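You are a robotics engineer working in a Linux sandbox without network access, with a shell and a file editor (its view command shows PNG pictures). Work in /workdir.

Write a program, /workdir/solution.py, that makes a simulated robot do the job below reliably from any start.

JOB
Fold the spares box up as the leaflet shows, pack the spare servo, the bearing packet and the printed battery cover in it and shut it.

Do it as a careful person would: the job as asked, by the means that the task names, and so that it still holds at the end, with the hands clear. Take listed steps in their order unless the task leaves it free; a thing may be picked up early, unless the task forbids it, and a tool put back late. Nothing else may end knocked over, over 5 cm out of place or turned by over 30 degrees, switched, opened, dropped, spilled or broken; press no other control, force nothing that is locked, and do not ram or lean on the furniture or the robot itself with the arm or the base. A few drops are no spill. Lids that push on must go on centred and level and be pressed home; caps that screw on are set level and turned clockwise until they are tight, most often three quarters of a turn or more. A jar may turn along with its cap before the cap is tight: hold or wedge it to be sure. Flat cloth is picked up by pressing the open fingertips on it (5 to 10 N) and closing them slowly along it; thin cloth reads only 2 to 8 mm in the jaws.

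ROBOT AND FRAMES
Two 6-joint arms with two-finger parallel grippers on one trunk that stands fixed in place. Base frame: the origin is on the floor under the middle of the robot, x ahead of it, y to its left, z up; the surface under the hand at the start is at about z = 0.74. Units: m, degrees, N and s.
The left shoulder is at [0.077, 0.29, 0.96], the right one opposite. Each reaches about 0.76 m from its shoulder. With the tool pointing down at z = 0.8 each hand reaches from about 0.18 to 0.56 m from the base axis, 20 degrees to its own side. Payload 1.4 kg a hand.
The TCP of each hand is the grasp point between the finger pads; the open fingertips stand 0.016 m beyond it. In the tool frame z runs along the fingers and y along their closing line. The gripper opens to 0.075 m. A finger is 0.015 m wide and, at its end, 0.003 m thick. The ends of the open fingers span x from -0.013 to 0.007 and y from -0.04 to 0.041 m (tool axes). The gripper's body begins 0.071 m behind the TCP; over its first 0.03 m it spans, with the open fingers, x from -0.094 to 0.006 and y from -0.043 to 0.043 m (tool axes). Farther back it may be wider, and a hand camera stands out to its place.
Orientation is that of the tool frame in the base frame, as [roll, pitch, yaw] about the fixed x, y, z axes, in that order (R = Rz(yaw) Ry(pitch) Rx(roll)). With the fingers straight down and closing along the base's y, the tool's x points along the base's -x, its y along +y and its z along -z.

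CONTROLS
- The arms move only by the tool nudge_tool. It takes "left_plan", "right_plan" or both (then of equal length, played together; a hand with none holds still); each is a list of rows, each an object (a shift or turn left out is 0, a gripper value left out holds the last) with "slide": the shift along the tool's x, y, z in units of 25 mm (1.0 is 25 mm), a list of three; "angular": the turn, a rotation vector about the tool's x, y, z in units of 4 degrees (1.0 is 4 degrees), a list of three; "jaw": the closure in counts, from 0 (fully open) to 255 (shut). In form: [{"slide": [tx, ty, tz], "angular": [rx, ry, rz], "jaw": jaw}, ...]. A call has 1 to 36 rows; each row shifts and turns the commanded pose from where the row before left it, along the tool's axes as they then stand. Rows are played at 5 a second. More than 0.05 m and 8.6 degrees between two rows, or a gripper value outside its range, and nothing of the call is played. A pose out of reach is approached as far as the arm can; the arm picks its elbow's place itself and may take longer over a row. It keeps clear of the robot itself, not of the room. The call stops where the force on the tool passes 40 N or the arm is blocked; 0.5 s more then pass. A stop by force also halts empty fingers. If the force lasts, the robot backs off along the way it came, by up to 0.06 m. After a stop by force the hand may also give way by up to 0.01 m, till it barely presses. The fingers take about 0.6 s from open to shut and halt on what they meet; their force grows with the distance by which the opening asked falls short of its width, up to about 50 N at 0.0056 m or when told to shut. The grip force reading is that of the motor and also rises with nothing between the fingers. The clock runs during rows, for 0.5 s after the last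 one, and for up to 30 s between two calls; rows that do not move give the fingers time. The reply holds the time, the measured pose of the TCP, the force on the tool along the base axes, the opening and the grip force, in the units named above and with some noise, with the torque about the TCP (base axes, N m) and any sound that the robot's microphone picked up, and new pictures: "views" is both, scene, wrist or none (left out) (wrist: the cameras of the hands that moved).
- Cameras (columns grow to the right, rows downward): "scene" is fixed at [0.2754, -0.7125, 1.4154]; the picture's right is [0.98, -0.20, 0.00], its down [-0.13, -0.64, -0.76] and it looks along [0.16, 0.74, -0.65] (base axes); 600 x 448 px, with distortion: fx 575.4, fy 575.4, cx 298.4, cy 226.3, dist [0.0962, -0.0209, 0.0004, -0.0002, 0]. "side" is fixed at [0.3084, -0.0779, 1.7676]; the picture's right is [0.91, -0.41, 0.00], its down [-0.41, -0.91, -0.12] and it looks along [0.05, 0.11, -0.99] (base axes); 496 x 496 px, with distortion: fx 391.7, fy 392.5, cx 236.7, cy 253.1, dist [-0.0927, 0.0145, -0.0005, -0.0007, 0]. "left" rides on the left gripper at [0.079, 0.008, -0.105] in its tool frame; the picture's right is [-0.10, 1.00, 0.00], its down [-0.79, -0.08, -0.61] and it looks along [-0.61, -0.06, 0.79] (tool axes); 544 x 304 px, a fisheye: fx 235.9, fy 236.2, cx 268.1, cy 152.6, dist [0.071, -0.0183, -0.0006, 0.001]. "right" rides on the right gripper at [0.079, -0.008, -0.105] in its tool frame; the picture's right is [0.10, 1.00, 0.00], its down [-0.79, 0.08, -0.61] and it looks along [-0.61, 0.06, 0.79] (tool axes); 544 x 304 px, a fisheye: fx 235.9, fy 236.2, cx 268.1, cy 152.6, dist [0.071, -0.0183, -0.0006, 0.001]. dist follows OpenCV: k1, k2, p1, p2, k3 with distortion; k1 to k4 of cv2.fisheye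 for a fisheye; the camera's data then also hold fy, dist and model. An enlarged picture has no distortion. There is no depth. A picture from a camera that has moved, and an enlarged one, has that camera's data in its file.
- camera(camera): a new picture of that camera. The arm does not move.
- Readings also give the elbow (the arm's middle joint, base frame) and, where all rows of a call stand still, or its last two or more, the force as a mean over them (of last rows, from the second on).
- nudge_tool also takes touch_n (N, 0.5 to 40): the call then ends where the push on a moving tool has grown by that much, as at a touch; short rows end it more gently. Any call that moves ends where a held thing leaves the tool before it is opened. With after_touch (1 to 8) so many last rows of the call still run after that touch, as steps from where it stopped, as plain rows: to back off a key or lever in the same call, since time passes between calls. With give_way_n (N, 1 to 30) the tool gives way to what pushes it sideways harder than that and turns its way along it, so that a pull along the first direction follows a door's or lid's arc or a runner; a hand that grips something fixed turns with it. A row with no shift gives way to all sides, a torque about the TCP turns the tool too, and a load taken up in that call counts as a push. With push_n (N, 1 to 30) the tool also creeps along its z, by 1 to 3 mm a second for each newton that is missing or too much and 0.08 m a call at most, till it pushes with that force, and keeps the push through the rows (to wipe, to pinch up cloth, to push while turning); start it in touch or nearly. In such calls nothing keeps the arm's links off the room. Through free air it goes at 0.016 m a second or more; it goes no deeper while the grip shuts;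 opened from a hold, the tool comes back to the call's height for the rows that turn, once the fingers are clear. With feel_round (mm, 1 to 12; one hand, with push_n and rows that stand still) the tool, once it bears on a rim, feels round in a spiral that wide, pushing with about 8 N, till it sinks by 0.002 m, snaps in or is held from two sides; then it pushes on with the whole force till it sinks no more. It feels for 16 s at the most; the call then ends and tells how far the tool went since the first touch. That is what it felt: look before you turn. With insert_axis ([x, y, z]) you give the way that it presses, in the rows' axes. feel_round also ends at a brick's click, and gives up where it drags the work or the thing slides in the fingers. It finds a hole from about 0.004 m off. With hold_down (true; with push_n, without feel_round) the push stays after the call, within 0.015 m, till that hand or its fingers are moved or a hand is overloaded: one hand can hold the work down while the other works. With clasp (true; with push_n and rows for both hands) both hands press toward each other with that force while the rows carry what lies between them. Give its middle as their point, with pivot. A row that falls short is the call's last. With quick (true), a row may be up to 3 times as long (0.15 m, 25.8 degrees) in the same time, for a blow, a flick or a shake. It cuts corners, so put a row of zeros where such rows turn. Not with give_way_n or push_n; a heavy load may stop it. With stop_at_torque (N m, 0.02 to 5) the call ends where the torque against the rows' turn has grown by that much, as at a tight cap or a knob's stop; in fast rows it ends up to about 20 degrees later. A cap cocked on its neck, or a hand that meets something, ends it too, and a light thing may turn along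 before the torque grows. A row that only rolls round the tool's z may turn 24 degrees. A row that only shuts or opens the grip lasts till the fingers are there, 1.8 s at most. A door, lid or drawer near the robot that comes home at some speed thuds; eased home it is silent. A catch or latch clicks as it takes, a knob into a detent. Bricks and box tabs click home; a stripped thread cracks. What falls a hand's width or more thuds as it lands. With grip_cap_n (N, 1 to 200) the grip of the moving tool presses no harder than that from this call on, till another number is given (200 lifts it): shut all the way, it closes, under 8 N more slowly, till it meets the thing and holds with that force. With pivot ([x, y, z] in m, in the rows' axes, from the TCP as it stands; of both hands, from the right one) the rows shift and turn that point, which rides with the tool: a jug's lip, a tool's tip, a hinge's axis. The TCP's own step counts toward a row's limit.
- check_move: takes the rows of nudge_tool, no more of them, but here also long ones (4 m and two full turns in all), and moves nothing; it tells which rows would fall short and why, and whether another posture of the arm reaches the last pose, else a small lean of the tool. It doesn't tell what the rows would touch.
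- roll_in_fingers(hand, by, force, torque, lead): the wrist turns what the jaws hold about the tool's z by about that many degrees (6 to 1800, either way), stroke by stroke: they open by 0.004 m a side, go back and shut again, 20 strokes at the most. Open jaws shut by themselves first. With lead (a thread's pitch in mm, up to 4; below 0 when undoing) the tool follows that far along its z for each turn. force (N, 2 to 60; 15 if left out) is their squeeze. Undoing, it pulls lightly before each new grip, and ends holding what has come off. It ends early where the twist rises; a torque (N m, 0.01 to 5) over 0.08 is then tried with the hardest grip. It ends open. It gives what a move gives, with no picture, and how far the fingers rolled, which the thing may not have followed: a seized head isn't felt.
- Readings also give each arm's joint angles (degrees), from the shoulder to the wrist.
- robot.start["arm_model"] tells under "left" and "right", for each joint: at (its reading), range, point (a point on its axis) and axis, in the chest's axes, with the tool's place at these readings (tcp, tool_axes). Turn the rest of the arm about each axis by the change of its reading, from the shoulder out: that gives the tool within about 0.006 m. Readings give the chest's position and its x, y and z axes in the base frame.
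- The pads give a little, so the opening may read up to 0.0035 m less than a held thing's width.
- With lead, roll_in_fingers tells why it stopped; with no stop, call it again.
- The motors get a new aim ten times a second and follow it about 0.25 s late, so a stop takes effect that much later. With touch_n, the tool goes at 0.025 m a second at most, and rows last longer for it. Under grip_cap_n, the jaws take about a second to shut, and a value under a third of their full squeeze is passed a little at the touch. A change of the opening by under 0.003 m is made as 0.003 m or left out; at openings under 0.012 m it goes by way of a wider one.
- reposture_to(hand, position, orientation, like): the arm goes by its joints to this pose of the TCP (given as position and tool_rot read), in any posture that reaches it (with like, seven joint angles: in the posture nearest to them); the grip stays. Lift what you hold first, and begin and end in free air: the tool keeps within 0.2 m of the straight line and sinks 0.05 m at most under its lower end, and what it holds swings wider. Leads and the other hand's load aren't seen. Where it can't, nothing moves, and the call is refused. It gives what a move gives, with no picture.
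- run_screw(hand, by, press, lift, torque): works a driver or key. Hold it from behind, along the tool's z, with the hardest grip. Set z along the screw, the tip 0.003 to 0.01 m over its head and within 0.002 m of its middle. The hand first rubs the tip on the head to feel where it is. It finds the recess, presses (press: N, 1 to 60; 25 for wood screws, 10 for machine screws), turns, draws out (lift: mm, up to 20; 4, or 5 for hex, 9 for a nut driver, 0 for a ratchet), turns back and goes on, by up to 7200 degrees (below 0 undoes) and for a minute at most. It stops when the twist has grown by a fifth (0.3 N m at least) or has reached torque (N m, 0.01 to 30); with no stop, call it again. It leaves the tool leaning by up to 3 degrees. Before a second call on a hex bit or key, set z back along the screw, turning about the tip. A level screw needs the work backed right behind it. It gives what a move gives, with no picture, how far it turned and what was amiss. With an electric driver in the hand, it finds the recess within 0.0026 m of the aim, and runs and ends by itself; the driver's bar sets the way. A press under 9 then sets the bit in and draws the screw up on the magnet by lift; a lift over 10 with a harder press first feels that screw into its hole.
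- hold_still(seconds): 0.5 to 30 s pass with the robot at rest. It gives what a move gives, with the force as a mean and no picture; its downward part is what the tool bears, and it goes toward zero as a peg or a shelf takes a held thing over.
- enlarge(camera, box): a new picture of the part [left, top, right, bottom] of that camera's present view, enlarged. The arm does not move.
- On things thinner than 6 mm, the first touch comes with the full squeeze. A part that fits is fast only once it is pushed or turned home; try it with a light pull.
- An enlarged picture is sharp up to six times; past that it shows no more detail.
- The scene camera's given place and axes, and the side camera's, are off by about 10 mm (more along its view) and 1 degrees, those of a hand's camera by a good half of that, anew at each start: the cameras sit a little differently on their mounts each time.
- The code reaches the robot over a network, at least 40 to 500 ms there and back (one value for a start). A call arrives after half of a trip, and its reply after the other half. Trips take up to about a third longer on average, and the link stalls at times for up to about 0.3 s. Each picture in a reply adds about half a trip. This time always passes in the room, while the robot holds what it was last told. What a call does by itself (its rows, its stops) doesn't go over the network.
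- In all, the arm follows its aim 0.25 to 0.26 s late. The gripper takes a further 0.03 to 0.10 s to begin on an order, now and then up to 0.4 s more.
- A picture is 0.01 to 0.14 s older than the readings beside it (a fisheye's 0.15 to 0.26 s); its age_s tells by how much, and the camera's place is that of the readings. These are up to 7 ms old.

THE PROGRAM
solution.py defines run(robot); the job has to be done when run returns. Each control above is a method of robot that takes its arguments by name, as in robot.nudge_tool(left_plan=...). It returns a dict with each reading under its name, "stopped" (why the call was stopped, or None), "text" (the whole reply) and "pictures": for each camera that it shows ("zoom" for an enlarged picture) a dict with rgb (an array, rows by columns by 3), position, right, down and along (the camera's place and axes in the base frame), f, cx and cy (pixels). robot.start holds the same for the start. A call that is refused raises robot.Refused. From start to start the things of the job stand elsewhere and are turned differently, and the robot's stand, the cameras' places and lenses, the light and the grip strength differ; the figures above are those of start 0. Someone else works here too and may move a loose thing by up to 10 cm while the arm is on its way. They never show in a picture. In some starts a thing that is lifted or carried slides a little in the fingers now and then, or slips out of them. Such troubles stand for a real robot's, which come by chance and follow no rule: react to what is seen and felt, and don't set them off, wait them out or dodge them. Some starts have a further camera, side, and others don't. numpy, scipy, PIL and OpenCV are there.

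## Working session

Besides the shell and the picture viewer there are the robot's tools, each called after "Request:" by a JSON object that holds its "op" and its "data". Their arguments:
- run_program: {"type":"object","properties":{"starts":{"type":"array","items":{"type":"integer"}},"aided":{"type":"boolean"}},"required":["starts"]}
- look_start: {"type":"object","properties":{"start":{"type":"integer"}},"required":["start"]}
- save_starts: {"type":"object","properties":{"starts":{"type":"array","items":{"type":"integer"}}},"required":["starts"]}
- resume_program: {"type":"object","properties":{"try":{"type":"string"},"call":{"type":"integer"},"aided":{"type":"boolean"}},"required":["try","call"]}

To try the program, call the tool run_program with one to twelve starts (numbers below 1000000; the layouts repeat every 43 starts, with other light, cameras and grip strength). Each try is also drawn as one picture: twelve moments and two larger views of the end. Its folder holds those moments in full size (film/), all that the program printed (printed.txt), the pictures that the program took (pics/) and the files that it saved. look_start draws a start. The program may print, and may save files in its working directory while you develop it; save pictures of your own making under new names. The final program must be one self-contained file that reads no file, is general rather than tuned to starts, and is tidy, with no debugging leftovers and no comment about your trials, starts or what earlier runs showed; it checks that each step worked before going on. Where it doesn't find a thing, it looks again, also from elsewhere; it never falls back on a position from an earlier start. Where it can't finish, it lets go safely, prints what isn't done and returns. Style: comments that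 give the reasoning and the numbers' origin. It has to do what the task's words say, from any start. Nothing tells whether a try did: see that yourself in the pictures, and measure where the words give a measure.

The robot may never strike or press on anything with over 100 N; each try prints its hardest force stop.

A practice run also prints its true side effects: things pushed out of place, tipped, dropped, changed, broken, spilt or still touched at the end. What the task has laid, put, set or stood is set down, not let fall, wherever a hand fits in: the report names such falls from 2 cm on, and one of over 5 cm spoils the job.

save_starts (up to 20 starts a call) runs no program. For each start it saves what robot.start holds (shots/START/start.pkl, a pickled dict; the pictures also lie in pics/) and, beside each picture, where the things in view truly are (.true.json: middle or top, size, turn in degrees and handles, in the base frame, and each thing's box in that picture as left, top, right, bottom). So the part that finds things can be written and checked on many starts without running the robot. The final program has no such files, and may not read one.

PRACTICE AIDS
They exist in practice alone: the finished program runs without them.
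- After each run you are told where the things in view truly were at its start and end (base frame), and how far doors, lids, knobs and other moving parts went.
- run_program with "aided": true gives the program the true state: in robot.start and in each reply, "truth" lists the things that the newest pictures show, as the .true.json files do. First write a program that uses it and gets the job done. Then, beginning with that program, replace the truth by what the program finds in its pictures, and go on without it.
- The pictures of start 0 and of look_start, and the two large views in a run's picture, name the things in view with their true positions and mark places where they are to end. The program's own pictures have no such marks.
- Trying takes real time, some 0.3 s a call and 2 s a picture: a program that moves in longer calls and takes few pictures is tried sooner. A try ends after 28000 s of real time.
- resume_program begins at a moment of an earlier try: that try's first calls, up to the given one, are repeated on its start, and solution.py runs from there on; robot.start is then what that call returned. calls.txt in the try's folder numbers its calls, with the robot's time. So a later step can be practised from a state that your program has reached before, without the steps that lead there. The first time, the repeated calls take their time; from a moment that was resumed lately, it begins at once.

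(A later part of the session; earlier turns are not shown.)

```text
start 4: the program ran to its end; ended at 1060 s after 402 calls; force stops 0; side effects: none; picture: runs/074_start4/film.png
truly, at the start (base frame, m): spares box middle [0.331, -0.039, 0.741], turned -102.0 degrees; spare servo middle [0.287, 0.201, 0.75], turned -77.0 degrees; spares box inside top [0.332, -0.039, 0.742], turned -102.0 degrees; bearing packet middle [0.386, 0.155, 0.749], turned -130.0 degrees; printed battery cover middle [0.284, -0.198, 0.75], turned -170.0 degrees; spares box left front ear middle [0.267, 0.09, 0.741], turned to -0.0 degrees (shut 90.0, open 0.0); spares box left side middle [0.354, 0.072, 0.741], turned to -0.0 degrees (shut 90.0, open 0.0); spares box right side middle [0.307, -0.15, 0.741], turned to -0.0 degrees (shut 90.0, open 0.0); spares box right front ear middle [0.22, -0.131, 0.741], turned to 0.0 degrees (shut 90.0, open 0.0); spares box right back ear middle [0.394, -0.167, 0.741], turned to 0.0 degrees (shut 90.0, open 0.0); spares box left back ear middle [0.44, 0.053, 0.741], turned to 0.0 degrees (shut 90.0, open 0.0); spares box front wall middle [0.243, -0.021, 0.741], turned to -0.0 degrees (shut 90.0, open 0.0); spares box wall top middle [0.215, -0.014, 0.741], turned to 0.0 degrees (shut 90.0, open 0.0); spares box back wall middle [0.418, -0.057, 0.741], turned to 0.0 degrees (shut 90.0, open 0.0); spares box inner wall middle [0.186, -0.008, 0.741], turned to 0.0 degrees (shut 90.0, open 0.0); red plug middle [0.335, -0.312, 0.746], turned -90.0 degrees
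truly, at the end (base frame, m): spares box middle [0.316, 0.034, 0.741], turned -111.0 degrees; spare servo middle [0.335, 0.077, 0.752], turned -26.0 degrees; spares box inside top [0.317, 0.033, 0.742], turned -111.0 degrees; bearing packet middle [0.315, 0.035, 0.751], turned 159.0 degrees; printed battery cover middle [0.3, -0.01, 0.751], turned 66.0 degrees; spares box lid flap middle [0.41, -0.002, 0.911], turned to 59.7 degrees (shut 90.0, open 0.0); spares box right lid wing middle [0.37, -0.074, 0.846], turned to 94.5 degrees (shut 90.0, open 0.0); spares box left lid wing middle [0.428, 0.078, 0.846], turned to 93.9 degrees (shut 90.0, open 0.0); spares box lid middle [0.417, -0.005, 0.839], turned to 31.8 degrees (shut 90.0, open 0.0); spares box left side middle [0.346, 0.114, 0.768], turned to 91.0 degrees (shut 90.0, open 0.0); spares box right back ear middle [0.351, -0.041, 0.768], turned to 89.2 degrees (shut 90.0, open 0.0); spares box left back ear middle [0.391, 0.066, 0.767], turned to 90.0 degrees (shut 90.0, open 0.0); spares box wall top middle [0.259, 0.055, 0.795], turned to 87.2 degrees (shut 90.0, open 0.0); spares box left front ear middle [0.279, 0.107, 0.767], turned to 89.6 degrees (shut 90.0, open 0.0); spares box right side middle [0.285, -0.047, 0.768], turned to 89.6 degrees (shut 90.0, open 0.0); spares box back wall middle [0.391, 0.005, 0.761], turned to 48.0 degrees (shut 90.0, open 0.0)
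truly, parts that move: spares box left front ear turns from 90 (shut) to 0 (open) degrees: -0 at the start, -73.1 to 163.7 on the way, 89.6 at the end; spares box left side turns from 90 (shut) to 0 (open) degrees: -0 at the start, -0 to 163.3 on the way, 91 at the end; spares box right side turns from 90 (shut) to 0 (open) degrees: -0 at the start, -0 to 163 on the way, 89.6 at the end; spares box right front ear turns from 90 (shut) to 0 (open) degrees: 0 at the start, -72.2 to 163.6 on the way, 89.6 at the end; spares box right back ear turns from 90 (shut) to 0 (open) degrees: 0 at the start, -75.5 to 172.1 on the way, 89.2 at the end; spares box left back ear turns from 90 (shut) to 0 (open) degrees: 0 at the start, -77.3 to 172.1 on the way, 90 at the end; spares box front wall turns from 90 (shut) to 0 (open) degrees: -0 at the start, -0.5 to 90.4 on the way, 89.5 at the end; spares box wall top turns from 90 (shut) to 0 (open) degrees: 0 at the start, 0 to 99.6 on the way, 87.2 at the end

start 6: the program ran to its end; ended at 746 s after 270 calls; force stops 0; side effects: none; picture: runs/074_start6/film.png
truly, at the start (base frame, m): spares box middle [0.373, 0.037, 0.741], turned -91.0 degrees; spare servo middle [0.334, 0.242, 0.75], turned -49.0 degrees; spares box inside top [0.374, 0.037, 0.742], turned -91.0 degrees; bearing packet middle [0.511, 0.222, 0.749], turned 95.0 degrees; printed battery cover middle [0.392, -0.167, 0.749], turned 151.0 degrees; spares box right front ear middle [0.281, -0.074, 0.741], turned to -0.0 degrees (shut 90.0, open 0.0); spares box left side middle [0.375, 0.15, 0.741], turned to -0.0 degrees (shut 90.0, open 0.0); spares box left front ear middle [0.286, 0.152, 0.741], turned to -0.0 degrees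 (shut 90.0, open 0.0); spares box right side middle [0.37, -0.076, 0.741], turned to -0.0 degrees (shut 90.0, open 0.0); spares box front wall middle [0.284, 0.039, 0.741], turned to -0.0 degrees (shut 90.0, open 0.0); spares box wall top middle [0.254, 0.04, 0.741], turned to -0.0 degrees (shut 90.0, open 0.0); spares box inner wall middle [0.225, 0.04, 0.741], turned to -0.0 degrees (shut 90.0, open 0.0); spares box left back ear middle [0.464, 0.148, 0.741], turned to 0.0 degrees (shut 90.0, open 0.0); white tray middle [0.465, 0.405, 0.758], turned -90.0 degrees; spares box right back ear middle [0.459, -0.077, 0.741], turned to 0.0 degrees (shut 90.0, open 0.0); orange plug middle [0.345, -0.262, 0.746], turned -90.0 degrees
truly, at the end (base frame, m): spares box middle [0.312, 0.007, 0.741], turned -89.0 degrees; spare servo middle [0.334, 0.242, 0.75], turned -49.0 degrees; spares box inside top [0.313, 0.007, 0.742], turned -89.0 degrees; bearing packet middle [0.511, 0.222, 0.749], turned 95.0 degrees; printed battery cover middle [0.396, -0.183, 0.749], turned 90.0 degrees; orange plug middle [0.345, -0.262, 0.746], turned -90.0 degrees; yellow plug middle [0.3, -0.382, 0.746], turned -90.0 degrees; red plug middle [0.435, -0.262, 0.746], turned -90.0 degrees; blue plug middle [0.39, -0.382, 0.746], turned -90.0 degrees; spares box left side middle [0.31, 0.092, 0.768], turned to 91.3 degrees (shut 90.0, open 0.0); spares box right side middle [0.313, -0.08, 0.768], turned to 89.1 degrees (shut 90.0, open 0.0); spares box left front ear middle [0.251, 0.062, 0.767], turned to 89.6 degrees (shut 90.0, open 0.0); white tray middle [0.465, 0.405, 0.758], turned -90.0 degrees; spares box left back ear middle [0.37, 0.064, 0.767], turned to 91.3 degrees (shut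 90.0, open 0.0); spares box right back ear middle [0.372, -0.05, 0.768], turned to 90.1 degrees (shut 90.0, open 0.0); spares box wall top middle [0.252, 0.006, 0.795], turned to 87.9 degrees (shut 90.0, open 0.0)
truly, parts that move: spares box right front ear turns from 90 (shut) to 0 (open) degrees: -0 at the start, -71.7 to 163.1 on the way, 89.6 at the end; spares box left side turns from 90 (shut) to 0 (open) degrees: -0 at the start, -0 to 162.9 on the way, 91.3 at the end; spares box left front ear turns from 90 (shut) to 0 (open) degrees: -0 at the start, -71.9 to 164.6 on the way, 89.6 at the end; spares box right side turns from 90 (shut) to 0 (open) degrees: -0 at the start, -0 to 162.8 on the way, 89.1 at the end; spares box front wall turns from 90 (shut) to 0 (open) degrees: -0 at the start, -0 to 90.5 on the way, 89.5 at the end; spares box wall top turns from 90 (shut) to 0 (open) degrees: -0 at the start, -0 to 99.5 on the way, 87.9 at the end; spares box inner wall turns from 90 (shut) to 0 (open) degrees: -0 at the start, -0 to 106.6 on the way, 91.4 at the end; spares box left back ear turns from 90 (shut) to 0 (open) degrees: 0 at the start, -74.5 to 172.1 on the way, 91.3 at the end

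start 7: the program ran to its end; ended at 119 s after 72 calls; force stops 0; side effects: none; picture: runs/074_start7/film.png
truly, at the start (base frame, m): spares box middle [0.383, 0.081, 0.741], turned -87.0 degrees; spare servo middle [0.199, 0.134, 0.751], turned 96.0 degrees; spares box inside top [0.384, 0.081, 0.742], turned -87.0 degrees; bearing packet middle [0.326, 0.212, 0.751], turned 7.0 degrees; printed battery cover middle [0.272, -0.228, 0.749], turned -99.0 degrees; spares box right front ear middle [0.299, -0.035, 0.741], turned to -0.0 degrees (shut 90.0, open 0.0); spares box right side middle [0.388, -0.032, 0.741], turned to -0.0 degrees (shut 90.0, open 0.0); spares box left front ear middle [0.289, 0.19, 0.741], turned to 0.0 degrees (shut 90.0, open 0.0); spares box wall top middle [0.264, 0.076, 0.741], turned to -0.0 degrees (shut 90.0, open 0.0); spares box front wall middle [0.294, 0.077, 0.741], turned to 0.0 degrees (shut 90.0, open 0.0); spares box inner wall middle [0.235, 0.075, 0.741], turned to -0.0 degrees (shut 90.0, open 0.0); spares box left side middle [0.378, 0.194, 0.741], turned to -0.0 degrees (shut 90.0, open 0.0); white tray middle [0.365, 0.355, 0.758], turned -90.0 degrees; spares box left back ear middle [0.466, 0.198, 0.741], turned to 0.0 degrees (shut 90.0, open 0.0); spares box right back ear middle [0.476, -0.027, 0.741], turned to -0.0 degrees (shut 90.0, open 0.0); spares box back wall middle [0.472, 0.085, 0.741], turned to -0.0 degrees (shut 90.0, open 0.0)
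truly, at the end (base frame, m): spares box middle [0.383, 0.081, 0.741], turned -87.0 degrees; spare servo middle [0.199, 0.134, 0.751], turned 96.0 degrees; spares box inside top [0.384, 0.081, 0.742], turned -87.0 degrees; bearing packet middle [0.326, 0.212, 0.751], turned 7.0 degrees; printed battery cover middle [0.272, -0.228, 0.749], turned -99.0 degrees; spares box inner wall middle [0.235, 0.075, 0.741], turned to -0.0 degrees (shut 90.0, open 0.0); spares box wall top middle [0.264, 0.076, 0.741], turned to -0.0 degrees (shut 90.0, open 0.0); spares box left front ear middle [0.289, 0.19, 0.741], turned to 0.0 degrees (shut 90.0, open 0.0); spares box front wall middle [0.294, 0.077, 0.741], turned to 0.0 degrees (shut 90.0, open 0.0); red plug middle [0.335, -0.312, 0.746], turned -90.0 degrees; orange plug middle [0.245, -0.312, 0.746], turned -90.0 degrees; spares box left side middle [0.378, 0.194, 0.741], turned to -0.0 degrees (shut 90.0, open 0.0); blue plug middle [0.29, -0.432, 0.746], turned -90.0 degrees; spares box right front ear middle [0.299, -0.035, 0.741], turned to -0.0 degrees (shut 90.0, open 0.0); yellow plug middle [0.2, -0.432, 0.746], turned -90.0 degrees; spares box right side middle [0.388, -0.032, 0.741], turned to -0.0 degrees (shut 90.0, open 0.0)
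truly, parts that move: spares box right front ear turns from 90 (shut) to 0 (open) degrees: -0 at the start, -0 to -0 on the way, -0 at the end; spares box right side turns from 90 (shut) to 0 (open) degrees: -0 at the start, -0 to -0 on the way, -0 at the end; spares box left front ear turns from 90 (shut) to 0 (open) degrees: 0 at the start, 0 to 0 on the way, 0 at the end; spares box wall top turns from 90 (shut) to 0 (open) degrees: -0 at the start, -0 to -0 on the way, -0 at the end; spares box front wall turns from 90 (shut) to 0 (open) degrees: 0 at the start, 0 to 0 on the way, 0 at the end; spares box inner wall turns from 90 (shut) to 0 (open) degrees: -0 at the start, -0 to -0 on the way, -0 at the end; spares box left side turns from 90 (shut) to 0 (open) degrees: -0 at the start, -0 to -0 on the way, -0 at the end; spares box left back ear turns from 90 (shut) to 0 (open) degrees: 0 at the start, 0 to 0 on the way, 0 at the end

start 10: the program ran to its end; ended at 1588 s after 630 calls; force stops 0; side effects: spares box flap is still touched; picture: runs/074_start10/film.png
truly, at the start (base frame, m): spares box middle [0.414, -0.074, 0.741], turned -71.0 degrees; spare servo middle [0.353, 0.14, 0.75], turned 65.0 degrees; spares box inside top [0.415, -0.074, 0.742], turned -71.0 degrees; bearing packet middle [0.482, 0.156, 0.749], turned -93.0 degrees; printed battery cover middle [0.322, -0.289, 0.749], turned -101.0 degrees; spares box left side middle [0.377, 0.032, 0.741], turned to -0.0 degrees (shut 90.0, open 0.0); spares box left front ear middle [0.293, 0.003, 0.741], turned to -0.0 degrees (shut 90.0, open 0.0); spares box left back ear middle [0.46, 0.061, 0.741], turned to 0.0 degrees (shut 90.0, open 0.0); spares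 box inner wall middle [0.274, -0.123, 0.741], turned to -0.0 degrees (shut 90.0, open 0.0); spares box wall top middle [0.301, -0.113, 0.741], turned to -0.0 degrees (shut 90.0, open 0.0); spares box front wall middle [0.329, -0.104, 0.741], turned to -0.0 degrees (shut 90.0, open 0.0); spares box right front ear middle [0.366, -0.21, 0.741], turned to -0.0 degrees (shut 90.0, open 0.0); white tray middle [0.415, 0.305, 0.758], turned -90.0 degrees; spares box back wall middle [0.498, -0.045, 0.741], turned to -0.0 degrees (shut 90.0, open 0.0); spares box left lid wing middle [0.548, 0.081, 0.741], turned to 0.0 degrees (shut 90.0, open 0.0); spares box right side middle [0.45, -0.181, 0.741], turned to -0.0 degrees (shut 90.0, open 0.0)
truly, at the end (base frame, m): spares box middle [0.381, 0.033, 0.741], turned -95.0 degrees; spare servo middle [0.387, 0.085, 0.752], turned 169.0 degrees; spares box inside top [0.382, 0.033, 0.742], turned -95.0 degrees; bearing packet middle [0.38, 0.034, 0.751], turned -6.0 degrees; printed battery cover middle [0.379, -0.017, 0.751], turned -98.0 degrees; spares box right lid wing middle [0.44, -0.053, 0.839], turned to 93.2 degrees (shut 90.0, open 0.0); spares box lid flap middle [0.436, 0.029, 0.907], turned to 52.1 degrees (shut 90.0, open 0.0); spares box right side middle [0.374, -0.052, 0.768], turned to 91.1 degrees (shut 90.0, open 0.0); spares box wall top middle [0.321, 0.038, 0.795], turned to 86.3 degrees (shut 90.0, open 0.0); spares box right front ear middle [0.317, -0.018, 0.767], turned to 89.6 degrees (shut 90.0, open 0.0); spares box inner wall middle [0.324, 0.038, 0.769], turned to 92.9 degrees (shut 90.0, open 0.0); spares box front wall middle [0.319, 0.038, 0.768], turned to 89.5 degrees (shut 90.0,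 open 0.0); spares box lid middle [0.467, 0.026, 0.839], turned to 52.1 degrees (shut 90.0, open 0.0); spares box right back ear middle [0.436, -0.028, 0.767], turned to 89.0 degrees (shut 90.0, open 0.0); spares box back wall middle [0.461, 0.027, 0.761], turned to 48.7 degrees (shut 90.0, open 0.0); spares box left front ear middle [0.326, 0.095, 0.768], turned to 89.6 degrees (shut 90.0, open 0.0)
truly, parts that move: spares box left side turns from 90 (shut) to 0 (open) degrees: -0 at the start, -0 to 163 on the way, 89.6 at the end; spares box left front ear turns from 90 (shut) to 0 (open) degrees: -0 at the start, -72.1 to 164.5 on the way, 89.6 at the end; spares box left back ear turns from 90 (shut) to 0 (open) degrees: 0 at the start, -75 to 172 on the way, 89.4 at the end; spares box inner wall turns from 90 (shut) to 0 (open) degrees: -0 at the start, -0 to 108.8 on the way, 92.9 at the end; spares box wall top turns from 90 (shut) to 0 (open) degrees: -0 at the start, -0 to 88.1 on the way, 86.3 at the end; spares box front wall turns from 90 (shut) to 0 (open) degrees: -0 at the start, -0 to 90.5 on the way, 89.5 at the end; spares box right front ear turns from 90 (shut) to 0 (open) degrees: -0 at the start, -73.3 to 162.6 on the way, 89.6 at the end; spares box back wall turns from 90 (shut) to 0 (open) degrees: -0 at the start, -2.6 to 90.5 on the way, 48.7 at the end

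start 12: the program ran to its end; ended at 1502 s after 643 calls; force stops 1, the hardest at 40 N; side effects: none; picture: runs/074_start12/film.png
truly, at the start (base frame, m): spares box middle [0.367, 0.016, 0.741], turned -73.0 degrees; spare servo middle [0.38, 0.191, 0.75], turned 155.0 degrees; spares box inside top [0.368, 0.016, 0.742], turned -73.0 degrees; bearing packet middle [0.488, 0.203, 0.75], turned -39.0 degrees; printed battery cover middle [0.426, -0.181, 0.749], turned 80.0 degrees; spares box right front ear middle [0.315, -0.118, 0.741], turned to -0.0 degrees (shut 90.0, open 0.0); spares box left side middle [0.334, 0.124, 0.741], turned to 0.0 degrees (shut 90.0, open 0.0); spares box left back ear middle [0.418, 0.15, 0.741], turned to 0.0 degrees (shut 90.0, open 0.0); spares box right side middle [0.4, -0.092, 0.741], turned to -0.0 degrees (shut 90.0, open 0.0); spares box front wall middle [0.281, -0.01, 0.741], turned to -0.0 degrees (shut 90.0, open 0.0); spares box wall top middle [0.253, -0.019, 0.741], turned to -0.0 degrees (shut 90.0, open 0.0); spares box inner wall middle [0.226, -0.028, 0.741], turned to -0.0 degrees (shut 90.0, open 0.0); spares box left front ear middle [0.249, 0.097, 0.741], turned to -0.0 degrees (shut 90.0, open 0.0); spares box left lid wing middle [0.507, 0.166, 0.741], turned to -0.0 degrees (shut 90.0, open 0.0); spares box right back ear middle [0.485, -0.066, 0.741], turned to 0.0 degrees (shut 90.0, open 0.0); spares box back wall middle [0.452, 0.042, 0.741], turned to -0.0 degrees (shut 90.0, open 0.0)
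truly, at the end (base frame, m): spares box middle [0.417, 0.055, 0.741], turned -78.0 degrees; spare servo middle [0.41, 0.105, 0.752], turned -170.0 degrees; spares box inside top [0.419, 0.055, 0.742], turned -78.0 degrees; bearing packet middle [0.418, 0.058, 0.751], turned 11.0 degrees; printed battery cover middle [0.422, 0.01, 0.751], turned 100.0 degrees; red plug middle [0.335, -0.312, 0.746], turned -90.0 degrees; orange plug middle [0.245, -0.312, 0.746], turned -90.0 degrees; white tray middle [0.365, 0.355, 0.758], turned -90.0 degrees; spares box left lid wing middle [0.41, 0.137, 0.821], turned to 93.3 degrees (shut 90.0, open 0.0); spares box left side middle [0.4, 0.139, 0.768], turned to 90.8 degrees (shut 90.0, open 0.0); blue plug middle [0.29, -0.432, 0.746], turned -90.0 degrees; spares box left front ear middle [0.347, 0.098, 0.767], turned to 89.6 degrees (shut 90.0, open 0.0); spares box lid flap middle [0.378, 0.047, 0.875], turned to 37.9 degrees (shut 90.0, open 0.0); yellow plug middle [0.2, -0.432, 0.746], turned -90.0 degrees; spares box wall top middle [0.359, 0.043, 0.795], turned to 86.4 degrees (shut 90.0, open 0.0); spares box left back ear middle [0.465, 0.123, 0.767], turned to 89.6 degrees (shut 90.0, open 0.0)
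truly, parts that move: spares box right front ear turns from 90 (shut) to 0 (open) degrees: -0 at the start, -72.2 to 162.3 on the way, 89.6 at the end; spares box left side turns from 90 (shut) to 0 (open) degrees: 0 at the start, 0 to 163.7 on the way, 90.8 at the end; spares box left back ear turns from 90 (shut) to 0 (open) degrees: 0 at the start, -78.8 to 172 on the way, 89.6 at the end; spares box right side turns from 90 (shut) to 0 (open) degrees: -0 at the start, -0 to 163 on the way, 89.1 at the end; spares box front wall turns from 90 (shut) to 0 (open) degrees: -0 at the start, -0.1 to 90.5 on the way, 89.5 at the end; spares box wall top turns from 90 (shut) to 0 (open) degrees: -0 at the start, -0 to 100.1 on the way, 86.4 at the end; spares box inner wall turns from 90 (shut) to 0 (open) degrees: -0 at the start, -0 to 108.2 on the way, 92.8 at the end; spares box left front ear turns from 90 (shut) to 0 (open) degrees: -0 at the start, -73.8 to 163.7 on the way, 89.6 at the end

start 15: the program ran to its end; ended at 906 s after 432 calls; force stops 0; side effects: none; picture: runs/074_start15/film.png
truly, at the start (base frame, m): spares box middle [0.38, -0.007, 0.741], turned -113.0 degrees; spare servo middle [0.264, 0.201, 0.75], turned 165.0 degrees; spares box inside top [0.381, -0.007, 0.742], turned -113.0 degrees; bearing packet middle [0.407, 0.2, 0.749], turned 156.0 degrees; printed battery cover middle [0.3, -0.211, 0.749], turned -62.0 degrees; spares box right side middle [0.336, -0.111, 0.741], turned to -0.0 degrees (shut 90.0, open 0.0); spares box left front ear middle [0.342, 0.132, 0.741], turned to -0.0 degrees (shut 90.0, open 0.0); spares box right front ear middle [0.254, -0.076, 0.741], turned to -0.0 degrees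 (shut 90.0, open 0.0); spares box front wall middle [0.298, 0.028, 0.741], turned to -0.0 degrees (shut 90.0, open 0.0); spares box right back ear middle [0.418, -0.145, 0.741], turned to 0.0 degrees (shut 90.0, open 0.0); spares box wall top middle [0.271, 0.039, 0.741], turned to -0.0 degrees (shut 90.0, open 0.0); spares box left side middle [0.424, 0.098, 0.741], turned to -0.0 degrees (shut 90.0, open 0.0); spares box back wall middle [0.462, -0.041, 0.741], turned to -0.0 degrees (shut 90.0, open 0.0); white tray middle [0.365, 0.355, 0.758], turned -90.0 degrees; spares box inner wall middle [0.244, 0.051, 0.741], turned to -0.0 degrees (shut 90.0, open 0.0); spares box right lid wing middle [0.504, -0.17, 0.741], turned to 0.0 degrees (shut 90.0, open 0.0)
truly, at the end (base frame, m): spares box middle [0.383, 0.006, 0.741], turned -89.0 degrees; spare servo middle [0.188, 0.193, 0.75], turned 166.0 degrees; spares box inside top [0.384, 0.006, 0.742], turned -89.0 degrees; bearing packet middle [0.407, 0.2, 0.749], turned 156.0 degrees; printed battery cover middle [0.389, -0.038, 0.751], turned -89.0 degrees; red plug middle [0.335, -0.312, 0.746], turned -90.0 degrees; orange plug middle [0.245, -0.312, 0.746], turned -90.0 degrees; white tray middle [0.365, 0.355, 0.758], turned -90.0 degrees; blue plug middle [0.29, -0.432, 0.746], turned -90.0 degrees; spares box left side middle [0.381, 0.091, 0.768], turned to 91.3 degrees (shut 90.0, open 0.0); yellow plug middle [0.2, -0.432, 0.746], turned -90.0 degrees; spares box right side middle [0.385, -0.081, 0.768], turned to 89.1 degrees (shut 90.0, open 0.0); spares box left front ear middle [0.322, 0.061, 0.767], turned to 89.6 degrees (shut 90.0, open 0.0); spares box right front ear middle [0.324, -0.053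, 0.768], turned to 89.6 degrees (shut 90.0, open 0.0); spares box wall top middle [0.323, 0.005, 0.795], turned to 87.3 degrees (shut 90.0, open 0.0); spares box left back ear middle [0.442, 0.064, 0.767], turned to 89.9 degrees (shut 90.0, open 0.0)
truly, parts that move: spares box right side turns from 90 (shut) to 0 (open) degrees: -0 at the start, -0 to 162.9 on the way, 89.1 at the end; spares box left front ear turns from 90 (shut) to 0 (open) degrees: -0 at the start, -71.8 to 163.5 on the way, 89.6 at the end; spares box right front ear turns from 90 (shut) to 0 (open) degrees: -0 at the start, -72.1 to 163 on the way, 89.6 at the end; spares box front wall turns from 90 (shut) to 0 (open) degrees: -0 at the start, -0.3 to 90.4 on the way, 89.5 at the end; spares box right back ear turns from 90 (shut) to 0 (open) degrees: 0 at the start, -74.8 to 172.1 on the way, 89.3 at the end; spares box wall top turns from 90 (shut) to 0 (open) degrees: -0 at the start, -0 to 96.2 on the way, 87.3 at the end; spares box left side turns from 90 (shut) to 0 (open) degrees: -0 at the start, -0 to 163 on the way, 91.3 at the end; spares box back wall turns from 90 (shut) to 0 (open) degrees: -0 at the start, -1.8 to 84.4 on the way, 30.1 at the end

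start 16: the program ran to its end; ended at 1078 s after 444 calls; force stops 0; side effects: none; picture: runs/074_start16/film.png
truly, at the start (base frame, m): spares box middle [0.36, 0.077, 0.741], turned -84.0 degrees; spare servo middle [0.261, 0.242, 0.75], turned 43.0 degrees; spares box inside top [0.362, 0.077, 0.742], turned -84.0 degrees; bearing packet middle [0.441, 0.235, 0.751], turned -147.0 degrees; printed battery cover middle [0.469, -0.127, 0.749], turned 129.0 degrees; spares box right front ear middle [0.284, -0.045, 0.741], turned to -0.0 degrees (shut 90.0, open 0.0); spares box right side middle [0.373, -0.035, 0.741], turned to 0.0 degrees (shut 90.0, open 0.0); spares box front wall middle [0.272, 0.067, 0.741], turned to -0.0 degrees (shut 90.0, open 0.0); spares box wall top middle [0.242, 0.064, 0.741], turned to -0.0 degrees (shut 90.0, open 0.0); spares box inner wall middle [0.214, 0.061, 0.741], turned to -0.0 degrees (shut 90.0, open 0.0); spares box left side middle [0.348, 0.19, 0.741], turned to -0.0 degrees (shut 90.0, open 0.0); spares box left front ear middle [0.259, 0.18, 0.741], turned to 0.0 degrees (shut 90.0, open 0.0); spares box right back ear middle [0.461, -0.025, 0.741], turned to 0.0 degrees (shut 90.0, open 0.0); spares box left back ear middle [0.436, 0.199, 0.741], turned to -0.0 degrees (shut 90.0, open 0.0); orange plug middle [0.295, -0.262, 0.746], turned -90.0 degrees; spares box back wall middle [0.449, 0.087, 0.741], turned to 0.0 degrees (shut 90.0, open 0.0)
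truly, at the end (base frame, m): spares box middle [0.399, 0.008, 0.741], turned -90.0 degrees; spare servo middle [0.4, 0.057, 0.752], turned 0.0 degrees; bearing packet middle [0.401, 0.007, 0.751], turned -180.0 degrees; printed battery cover middle [0.402, -0.041, 0.751], turned 90.0 degrees; orange plug middle [0.295, -0.262, 0.746], turned -90.0 degrees; red plug middle [0.385, -0.262, 0.746], turned -90.0 degrees; blue plug middle [0.34, -0.382, 0.746], turned -90.0 degrees; yellow plug middle [0.25, -0.382, 0.746], turned -90.0 degrees; white tray middle [0.415, 0.405, 0.758], turned -90.0 degrees; spares box left side middle [0.398, 0.093, 0.768], turned to 91.0 degrees (shut 90.0, open 0.0); spares box left lid wing middle [0.401, 0.089, 0.774], turned to 93.7 degrees (shut 90.0, open 0.0); spares box left front ear middle [0.339, 0.064, 0.767], turned to 89.6 degrees (shut 90.0, open 0.0); spares box right side middle [0.399, -0.078, 0.768], turned to 89.4 degrees (shut 90.0, open 0.0); spares box right lid wing middle [0.402, -0.073, 0.774], turned to 94.6 degrees (shut 90.0, open 0.0); spares box right front ear middle [0.339, -0.049, 0.768], turned to 89.6 degrees (shut 90.0, open 0.0); spares box wall top middle [0.339, 0.008, 0.795], turned to 87.2 degrees (shut 90.0, open 0.0)
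truly, parts that move: spares box right front ear turns from 90 (shut) to 0 (open) degrees: -0 at the start, -71.9 to 163.4 on the way, 89.6 at the end; spares box right side turns from 90 (shut) to 0 (open) degrees: 0 at the start, 0 to 163 on the way, 89.4 at the end; spares box front wall turns from 90 (shut) to 0 (open) degrees: -0 at the start, -0.4 to 90.5 on the way, 89.5 at the end; spares box wall top turns from 90 (shut) to 0 (open) degrees: -0 at the start, -0 to 100.2 on the way, 87.2 at the end; spares box inner wall turns from 90 (shut) to 0 (open) degrees: -0 at the start, -0 to 106.9 on the way, 92 at the end; spares box left side turns from 90 (shut) to 0 (open) degrees: -0 at the start, -0 to 162.5 on the way, 91 at the end; spares box left front ear turns from 90 (shut) to 0 (open) degrees: 0 at the start, -70.4 to 162.7 on the way, 89.6 at the end; spares box right back ear turns from 90 (shut) to 0 (open) degrees: 0 at the start, -74.3 to 172.1 on the way, 89.6 at the end

start 17: the program ran to its end; ended at 1071 s after 445 calls; force stops 0; side effects: none; picture: runs/074_start17/film.png
truly, at the start (base frame, m): spares box middle [0.362, 0.011, 0.741], turned -118.0 degrees; spare servo middle [0.54, 0.193, 0.75], turned 170.0 degrees; spares box inside top [0.363, 0.011, 0.742], turned -118.0 degrees; bearing packet middle [0.46, 0.192, 0.749], turned -119.0 degrees; printed battery cover middle [0.383, -0.212, 0.749], turned -94.0 degrees; spares box right side middle [0.309, -0.088, 0.741], turned to -0.0 degrees (shut 90.0, open 0.0); spares box left front ear middle [0.337, 0.153, 0.741], turned to -0.0 degrees (shut 90.0, open 0.0); spares box right back ear middle [0.387, -0.13, 0.741], turned to 0.0 degrees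 (shut 90.0, open 0.0); spares box left side middle [0.416, 0.111, 0.741], turned to -0.0 degrees (shut 90.0, open 0.0); spares box right front ear middle [0.231, -0.046, 0.741], turned to -0.0 degrees (shut 90.0, open 0.0); spares box back wall middle [0.441, -0.031, 0.741], turned to -0.0 degrees (shut 90.0, open 0.0); spares box front wall middle [0.284, 0.053, 0.741], turned to -0.0 degrees (shut 90.0, open 0.0); spares box wall top middle [0.258, 0.067, 0.741], turned to -0.0 degrees (shut 90.0, open 0.0); spares box inner wall middle [0.232, 0.081, 0.741], turned to -0.0 degrees (shut 90.0, open 0.0); spares box right lid wing middle [0.471, -0.163, 0.741], turned to 0.0 degrees (shut 90.0, open 0.0); spares box left back ear middle [0.494, 0.069, 0.741], turned to 0.0 degrees (shut 90.0, open 0.0)
truly, at the end (base frame, m): spares box middle [0.405, 0.018, 0.741], turned -88.0 degrees; spare servo middle [0.41, 0.07, 0.752], turned 180.0 degrees; spares box inside top [0.406, 0.018, 0.742], turned -88.0 degrees; bearing packet middle [0.406, 0.019, 0.751], turned -179.0 degrees; printed battery cover middle [0.413, -0.027, 0.751], turned -89.0 degrees; orange plug middle [0.295, -0.312, 0.746], turned -90.0 degrees; red plug middle [0.385, -0.312, 0.746], turned -90.0 degrees; white tray middle [0.415, 0.355, 0.758], turned -90.0 degrees; blue plug middle [0.34, -0.432, 0.746], turned -90.0 degrees; yellow plug middle [0.25, -0.432, 0.746], turned -90.0 degrees; spares box left side middle [0.402, 0.104, 0.768], turned to 91.2 degrees (shut 90.0, open 0.0); spares box left lid wing middle [0.405, 0.1, 0.773], turned to 93.8 degrees (shut 90.0, open 0.0); spares box left front ear middle [0.343, 0.073, 0.767], turned to 89.6 degrees (shut 90.0, open 0.0); spares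 box right side middle [0.407, -0.068, 0.768], turned to 89.4 degrees (shut 90.0, open 0.0); spares box right lid wing middle [0.41, -0.063, 0.773], turned to 93.8 degrees (shut 90.0, open 0.0); spares box right front ear middle [0.346, -0.04, 0.768], turned to 89.6 degrees (shut 90.0, open 0.0)
truly, parts that move: spares box right side turns from 90 (shut) to 0 (open) degrees: -0 at the start, -0 to 163.2 on the way, 89.4 at the end; spares box left front ear turns from 90 (shut) to 0 (open) degrees: -0 at the start, -64.4 to 162.8 on the way, 89.6 at the end; spares box right back ear turns from 90 (shut) to 0 (open) degrees: 0 at the start, -76.6 to 172.1 on the way, 89.6 at the end; spares box left side turns from 90 (shut) to 0 (open) degrees: -0 at the start, -0 to 160.9 on the way, 91.2 at the end; spares box right front ear turns from 90 (shut) to 0 (open) degrees: -0 at the start, -72.7 to 163.2 on the way, 89.6 at the end; spares box back wall turns from 90 (shut) to 0 (open) degrees: -0 at the start, -1.7 to 90.5 on the way, 87.9 at the end; spares box front wall turns from 90 (shut) to 0 (open) degrees: -0 at the start, -0.4 to 90.5 on the way, 89.5 at the end; spares box wall top turns from 90 (shut) to 0 (open) degrees: -0 at the start, -0 to 99.6 on the way, 87.7 at the end

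start 18: the program ran to its end; ended at 1624 s after 661 calls; force stops 0; side effects: none; picture: runs/074_start18/film.png
truly, at the start (base frame, m): spares box middle [0.339, 0.016, 0.741], turned -108.0 degrees; spare servo middle [0.302, 0.189, 0.751], turned 158.0 degrees; spares box inside top [0.34, 0.016, 0.742], turned -108.0 degrees; bearing packet middle [0.502, 0.186, 0.749], turned -54.0 degrees; printed battery cover middle [0.325, -0.23, 0.749], turned -123.0 degrees; spares box right side middle [0.304, -0.092, 0.741], turned to -0.0 degrees (shut 90.0, open 0.0); spares box right front ear middle [0.219, -0.064, 0.741], turned to 0.0 degrees (shut 90.0, open 0.0); spares box front wall middle [0.254, 0.044, 0.741], turned to 0.0 degrees (shut 90.0, open 0.0); spares box right back ear middle [0.388, -0.119, 0.741], turned to -0.0 degrees (shut 90.0, open 0.0); spares box wall top middle [0.226, 0.053, 0.741], turned to -0.0 degrees (shut 90.0, open 0.0); spares box inner wall middle [0.198, 0.062, 0.741], turned to -0.0 degrees (shut 90.0, open 0.0); spares box left front ear middle [0.289, 0.151, 0.741], turned to -0.0 degrees (shut 90.0, open 0.0); spares box back wall middle [0.424, -0.012, 0.741], turned to -0.0 degrees (shut 90.0, open 0.0); spares box left side middle [0.374, 0.124, 0.741], turned to -0.0 degrees (shut 90.0, open 0.0); spares box right lid wing middle [0.476, -0.137, 0.741], turned to 0.0 degrees (shut 90.0, open 0.0); spares box left back ear middle [0.458, 0.096, 0.741], turned to 0.0 degrees (shut 90.0, open 0.0)
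truly, at the end (base frame, m): spares box middle [0.397, 0.042, 0.741], turned -76.0 degrees; spare servo middle [0.39, 0.093, 0.752], turned -166.0 degrees; spares box inside top [0.399, 0.043, 0.742], turned -76.0 degrees; bearing packet middle [0.395, 0.044, 0.751], turned 14.0 degrees; printed battery cover middle [0.411, -0.001, 0.751], turned -78.0 degrees; orange plug middle [0.295, -0.312, 0.746], turned -90.0 degrees; spares box left lid wing middle [0.388, 0.124, 0.822], turned to 93.0 degrees (shut 90.0, open 0.0); red plug middle [0.385, -0.312, 0.746], turned -90.0 degrees; white tray middle [0.415, 0.355, 0.758], turned -90.0 degrees; spares box left side middle [0.377, 0.126, 0.768], turned to 90.7 degrees (shut 90.0, open 0.0); blue plug middle [0.34, -0.432, 0.746], turned -90.0 degrees; yellow plug middle [0.25, -0.432, 0.746], turned -90.0 degrees; spares box left front ear middle [0.326, 0.083, 0.767], turned to 89.6 degrees (shut 90.0, open 0.0); spares box lid flap middle [0.359, 0.033, 0.876], turned to 37.0 degrees (shut 90.0, open 0.0); spares box left back ear middle [0.442, 0.112, 0.767], turned to 90.1 degrees (shut 90.0, open 0.0); spares box lid middle [0.423, 0.049, 0.834], turned to 54.6 degrees (shut 90.0, open 0.0)
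truly, parts that move: spares box right side turns from 90 (shut) to 0 (open) degrees: -0 at the start, -0 to 163 on the way, 89.1 at the end; spares box right front ear turns from 90 (shut) to 0 (open) degrees: 0 at the start, -71.7 to 163.3 on the way, 89.6 at the end; spares box front wall turns from 90 (shut) to 0 (open) degrees: 0 at the start, -0.2 to 90.5 on the way, 89.5 at the end; spares box right back ear turns from 90 (shut) to 0 (open) degrees: -0 at the start, -73.3 to 172 on the way, 89.2 at the end; spares box wall top turns from 90 (shut) to 0 (open) degrees: -0 at the start, -0 to 97 on the way, 86.2 at the end; spares box inner wall turns from 90 (shut) to 0 (open) degrees: -0 at the start, -0 to 107.3 on the way, 93 at the end; spares box left front ear turns from 90 (shut) to 0 (open) degrees: -0 at the start, -66.3 to 162.9 on the way, 89.6 at the end; spares box back wall turns from 90 (shut) to 0 (open) degrees: -0 at the start, -1.6 to 90.5 on the way, 82.6 at the end
```

```bash
cd /workdir; cat > sq <<'EOF'
#!/bin/sh
sed -e "s/  */ /g" -e "s/\.\([] ]\)/\1/g" -e "s/-0\([] ]\)/0\1/g" -e 's/\[ /[/g' | cut -c1-${1:-160}
EOF
chmod +x sq; for s in 13 4 10 12 18; do echo "# $s"; grep -E "flap most|folded.*[LR]w" runs/074_start$s/log.txt | grep -oE "(fl|[LR]w)[0-9]+" | tr '\n' ' '; echo; sed -n '/== packed/,$p' runs/074_start$s/log.txt | ./sq 130 | head -17; done
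```

```text
# 13
fl101 Rw96 Lw96 
== packed 395 t=1036.0 [0 1 0] [1 -2 1]
397 held |L[-66 -57 44] w0 F[-1 1 1]
400 chain bk75 lid5 db[-2 5 3] |R[102 -70 139] lag[-3 1 6] w0 F[2 -1 -2] |L[-67 -61 45] w0 F[0 0 1]
401 over bk90 lid55 db[-2 5 3] |R[-5 -64 106] lag[1 1 6] w0 F[4 0 0] |L[-67 -61 45] w0 F[-1 1 1]
403 down lid60 db[-2 5 3] |R[-9 -65 99] lag[1 1 8] w0 F[2 0 1]
404 LOOK m0.07 lid=60 fl=54 ; db[6 -1 0]
407 touch r38 off6 end[-82 95] P[-77 103] Q[-52 126] db[6 -1 0]
410 backed r38 off5 end[-79 88] P[-74 96] Q[-48 119] fl64 db[5 0 0]
411 32 75 r37 off4 end[-75 82] P[-70 91] Q[-44 113] fl71 db[4 0 -1]
412 33 92 r36 off5 end[-69 79] P[-65 90] Q[-39 112] bk85 Lbe90 lid66 Rbe89 db[7 -2 1]
413 32 103 r34 off7 end[-67 75] P[-64 89] Q[-37 113] fl78 db[10 -5 3] t2
414 28 106 r36 off10 end[-68 68] P[-69 82] Q[-45 104] lid69 db[14 -6 4]
415 23 101 r30 off8 end[-77 52] P[-73 69] Q[-53 87] lid77 fl66 db[15 -5 4]
417 on lid r25 off6 end[-85 53] P[-72 71] Q[-52 89] lid80 fl52 db[20 -3 3]
419 LOOK m0.04 lid=82 fl=49 ; bk90 db[3 0 0]
422 touch r37 off10 end[-79 91] P[-75 104] Q[-49 127] bk85 lid67 db[3 0 0]
 REACH 424 right miss 4 elbow 14 q[22 83 18 76 47 -1]
# 4
fl91 Rw95 Lw94 
== packed 365 t=869.7 [0 0 1] [-3 -1 -2]
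367 held |L[-67 -57 42] lag[1 0 4] w0 F[0 1 0]
370 chain bk74 lid5 db[2 3 3] t2 |R[102 -67 143] lag[-6 2 2] w0 F[2 1 -1] |L[-71 -58 42] lag[0 0 4] w0 F[0 0 0]
371 over bk90 lid51 db[-3 4 2] |R[3 -64 108] lag[-4 2 4] w0 F[3 0 0] |L[-65 -61 42] lag[0 1 4] w0 F[0 1 1]
373 down lid55 db[-3 4 2] |R[0 -64 103] lag[-5 2 4] w0 F[3 -1 -1]
374 LOOK m0.02 lid=58 fl=43 ; db[2 0 0]
377 touch r47 off-9 end[-79 116] P[-78 107] Q[-51 131] db[2 0 0]
380 backed r51 off-13 end[-76 113] P[-77 100] Q[-50 124] fl51 db[2 0 0]
381 32 75 r54 off0 end[-65 94] P[-71 89] Q[-44 113] bk84 lid60 fl74 db[2 0 0]
382 33 92 r55 off16 end[-41 89] P[-59 87] Q[-32 112] lid56 fl105 db[2 0 0]
383 32 103 r72 off16 end[-24 103] P[-49 87] Q[-23 111] lid46 fl117 db[2 0 0]
384 28 106 r141 off-22 end[43 142] P[-29 77] Q[-3 101] bk61 lid32 db[-17 6 -4]
385 23 101 r147 off-29 end[43 142] P[-31 68] Q[-11 86] db[-17 6 -4]
387 on lid r-5 off-102 end[11 180] P[29 67] Q[46 86] bk70 fl59 db[-63 13 -29]
389 NOTE misfit 0.22 db[-63 13 -29]
389 NOTE misfit 0.24 db[-63 13 -29]
389 NOTE misfit 0.25 db[-63 13 -29]
# 10
fl99 Rw95 Lw96 
== packed 466 t=1143.0 [-7 0 0] [0 0 -2]
468 held |L[-68 -58 41] lag[1 0 5] w0 F[-1 2 1]
471 chain bk76 lid5 db[-1 6 2] |R[100 -71 143] w0 F[-2 -1 -1] |L[-68 -62 41] lag[0 0 5] w0 F[-1 3 0]
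472 over bk90 lid54 db[-1 6 2] |R[-5 -66 109] w0 F[4 0 1] |L[-68 -63 41] lag[0 1 5] w0 F[0 2 1]
474 down lid57 db[-1 6 2] |R[-8 -66 104] w0 F[3 0 1]
475 LOOK m0.03 lid=60 fl=43(50) ; db[2 -2 0]
478 touch r42 off5 end[-80 101] P[-78 107] Q[-50 132] fl54 db[2 -2 0]
481 backed r43 off4 end[-77 93] P[-76 98] Q[-49 122] fl63 db[2 -2 0]
482 32 75 r43 off3 end[-71 85] P[-70 89] Q[-43 114] lid61 fl73 db[2 -2 0]
483 33 92 r40 off4 end[-68 80] P[-67 87] Q[-39 112] bk85 Lbe90 lid65 db[5 -4 2]
484 32 103 r39 off6 end[-66 79] P[-65 88] Q[-38 113] fl78 db[9 -7 4]
485 28 106 r38 off7 end[-68 73] P[-68 83] Q[-44 106] db[12 -8 5]
486 23 101 r32 off6 end[-76 58] P[-71 72] Q[-51 90] lid75 fl68 db[13 -8 5]
488 on lid r27 off1 end[-85 61] P[-70 73] Q[-50 91] lid78 fl51 db[17 -6 4]
490 LOOK m0.06 lid=78 fl=51 ; bk90 db[3 -3 -1]
493 touch r41 off7 end[-80 92] P[-77 101] Q[-50 125] bk85 lid67 db[3 -3 -1]
 REACH 495 right miss 10 elbow 7 q[20 78 30 74 45 0]
# 12
fl98 Rw95 Lw95 
== packed 417 t=962.7 [-3 0 2] [3 -1 -1]
419 held db[1 -2 1] |L[-69 -54 41] lag[1 -1 5] w0 F[0 2 0]
422 chain bk74 lid5 db[2 4 4] t3 |R[98 -70 142] w0 F[1 0 -1] |L[-72 -58 41] lag[0 0 5] w0 F[-1 2 1]
423 over bk90 lid56 db[1 3 3] |R[-7 -63 107] lag[1 2 5] w0 F[3 1 0] |L[-70 -58 41] lag[0 0 5] w0 F[-1 1 0]
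425 down lid61 db[1 3 3] |R[-10 -63 101] lag[0 2 6] w0 F[2 -1 -1]
426 LOOK m0.04 lid=62 fl=49 ; db[4 -3 0]
429 touch r37 off7 end[-81 91] P[-76 101] Q[-48 126] fl58 db[3 -3 0]
432 backed r37 off6 end[-80 83] P[-75 94] Q[-48 119] fl64 db[3 -3 0]
433 32 75 r37 off6 end[-75 76] P[-72 87] Q[-44 111] bk87 lid66 fl68 db[3 -3 0]
434 33 92 r35 off6 end[-75 72] P[-70 85] Q[-43 109] lid70 db[6 -4 1]
435 32 103 r36 off5 end[-75 73] P[-70 84] Q[-43 109] db[11 -7 4]
436 28 106 r32 off6 end[-79 63] P[-73 77] Q[-48 100] lid74 fl62 db[14 -7 4]
437 23 101 r27 off6 end[-84 49] P[-74 67] Q[-53 85] lid81 fl55 db[15 -6 3]
439 on lid r23 off5 end[-86 49] P[-71 68] Q[-51 87] fl50 db[19 -4 2]
441 LOOK m0.04 lid=83 fl=48 ; db[1 -3 0]
444 touch r35 off8 end[-81 91] P[-73 103] Q[-47 127] lid67 db[1 -3 0]
 REACH 446 right miss 8 elbow 5 q[22 79 20 74 39 3]
# 18
fl92 Rw95 Lw94 
== packed 433 t=1037.5 [2 0 -1] [-1 1 -1]
435 held |L[-66 -57 44] w0 F[-1 2 1]
438 chain bk75 lid5 db[-1 3 2] |R[102 -66 142] w0 F[-2 0 -2] |L[-67 -59 45] w0 F[-1 1 1]
439 over bk90 lid54 db[-2 3 2] |R[-2 -64 107] lag[0 3 5] w0 F[3 -1 0] |L[-66 -60 45] w0 F[-1 1 0]
441 down lid58 db[-2 3 1] |R[-5 -63 101] lag[0 3 6] w0 F[4 -1 -1]
442 LOOK m0.03 lid=60 fl=44 ; db[2 -1 0]
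445 touch r39 off6 end[-80 102] P[-75 110] Q[-50 133] fl54 db[2 -1 0]
448 backed r39 off5 end[-79 93] P[-75 101] Q[-49 124] fl60 db[2 -1 -1]
449 32 75 r38 off4 end[-74 82] P[-70 91] Q[-44 113] fl72 db[2 -1 -1]
450 33 92 r32 off5 end[-71 76] P[-64 90] Q[-38 113] bk85 Lbe91 lid67 db[4 -2 0] t2
451 32 103 r33 off7 end[-68 74] P[-64 89] Q[-36 113] fl77 db[8 -5 2] t2
452 28 106 r33 off8 end[-70 65] P[-68 81] Q[-43 104] lid70 db[11 -5 3]
453 23 101 r31 off7 end[-79 54] P[-73 70] Q[-52 88] lid77 fl64 db[13 -6 3]
455 on lid r26 off2 end[-87 57] P[-71 71] Q[-51 89] fl47 db[18 -4 2]
457 LOOK m0.04 lid=80 fl=46 ; bk90 db[1 -2 0]
460 touch r39 off9 end[-81 96] P[-76 107] Q[-48 132] bk85 lid66 db[1 -2 0]
 REACH 462 right miss 6 elbow 14 q[19 79 21 74 41 4]
```

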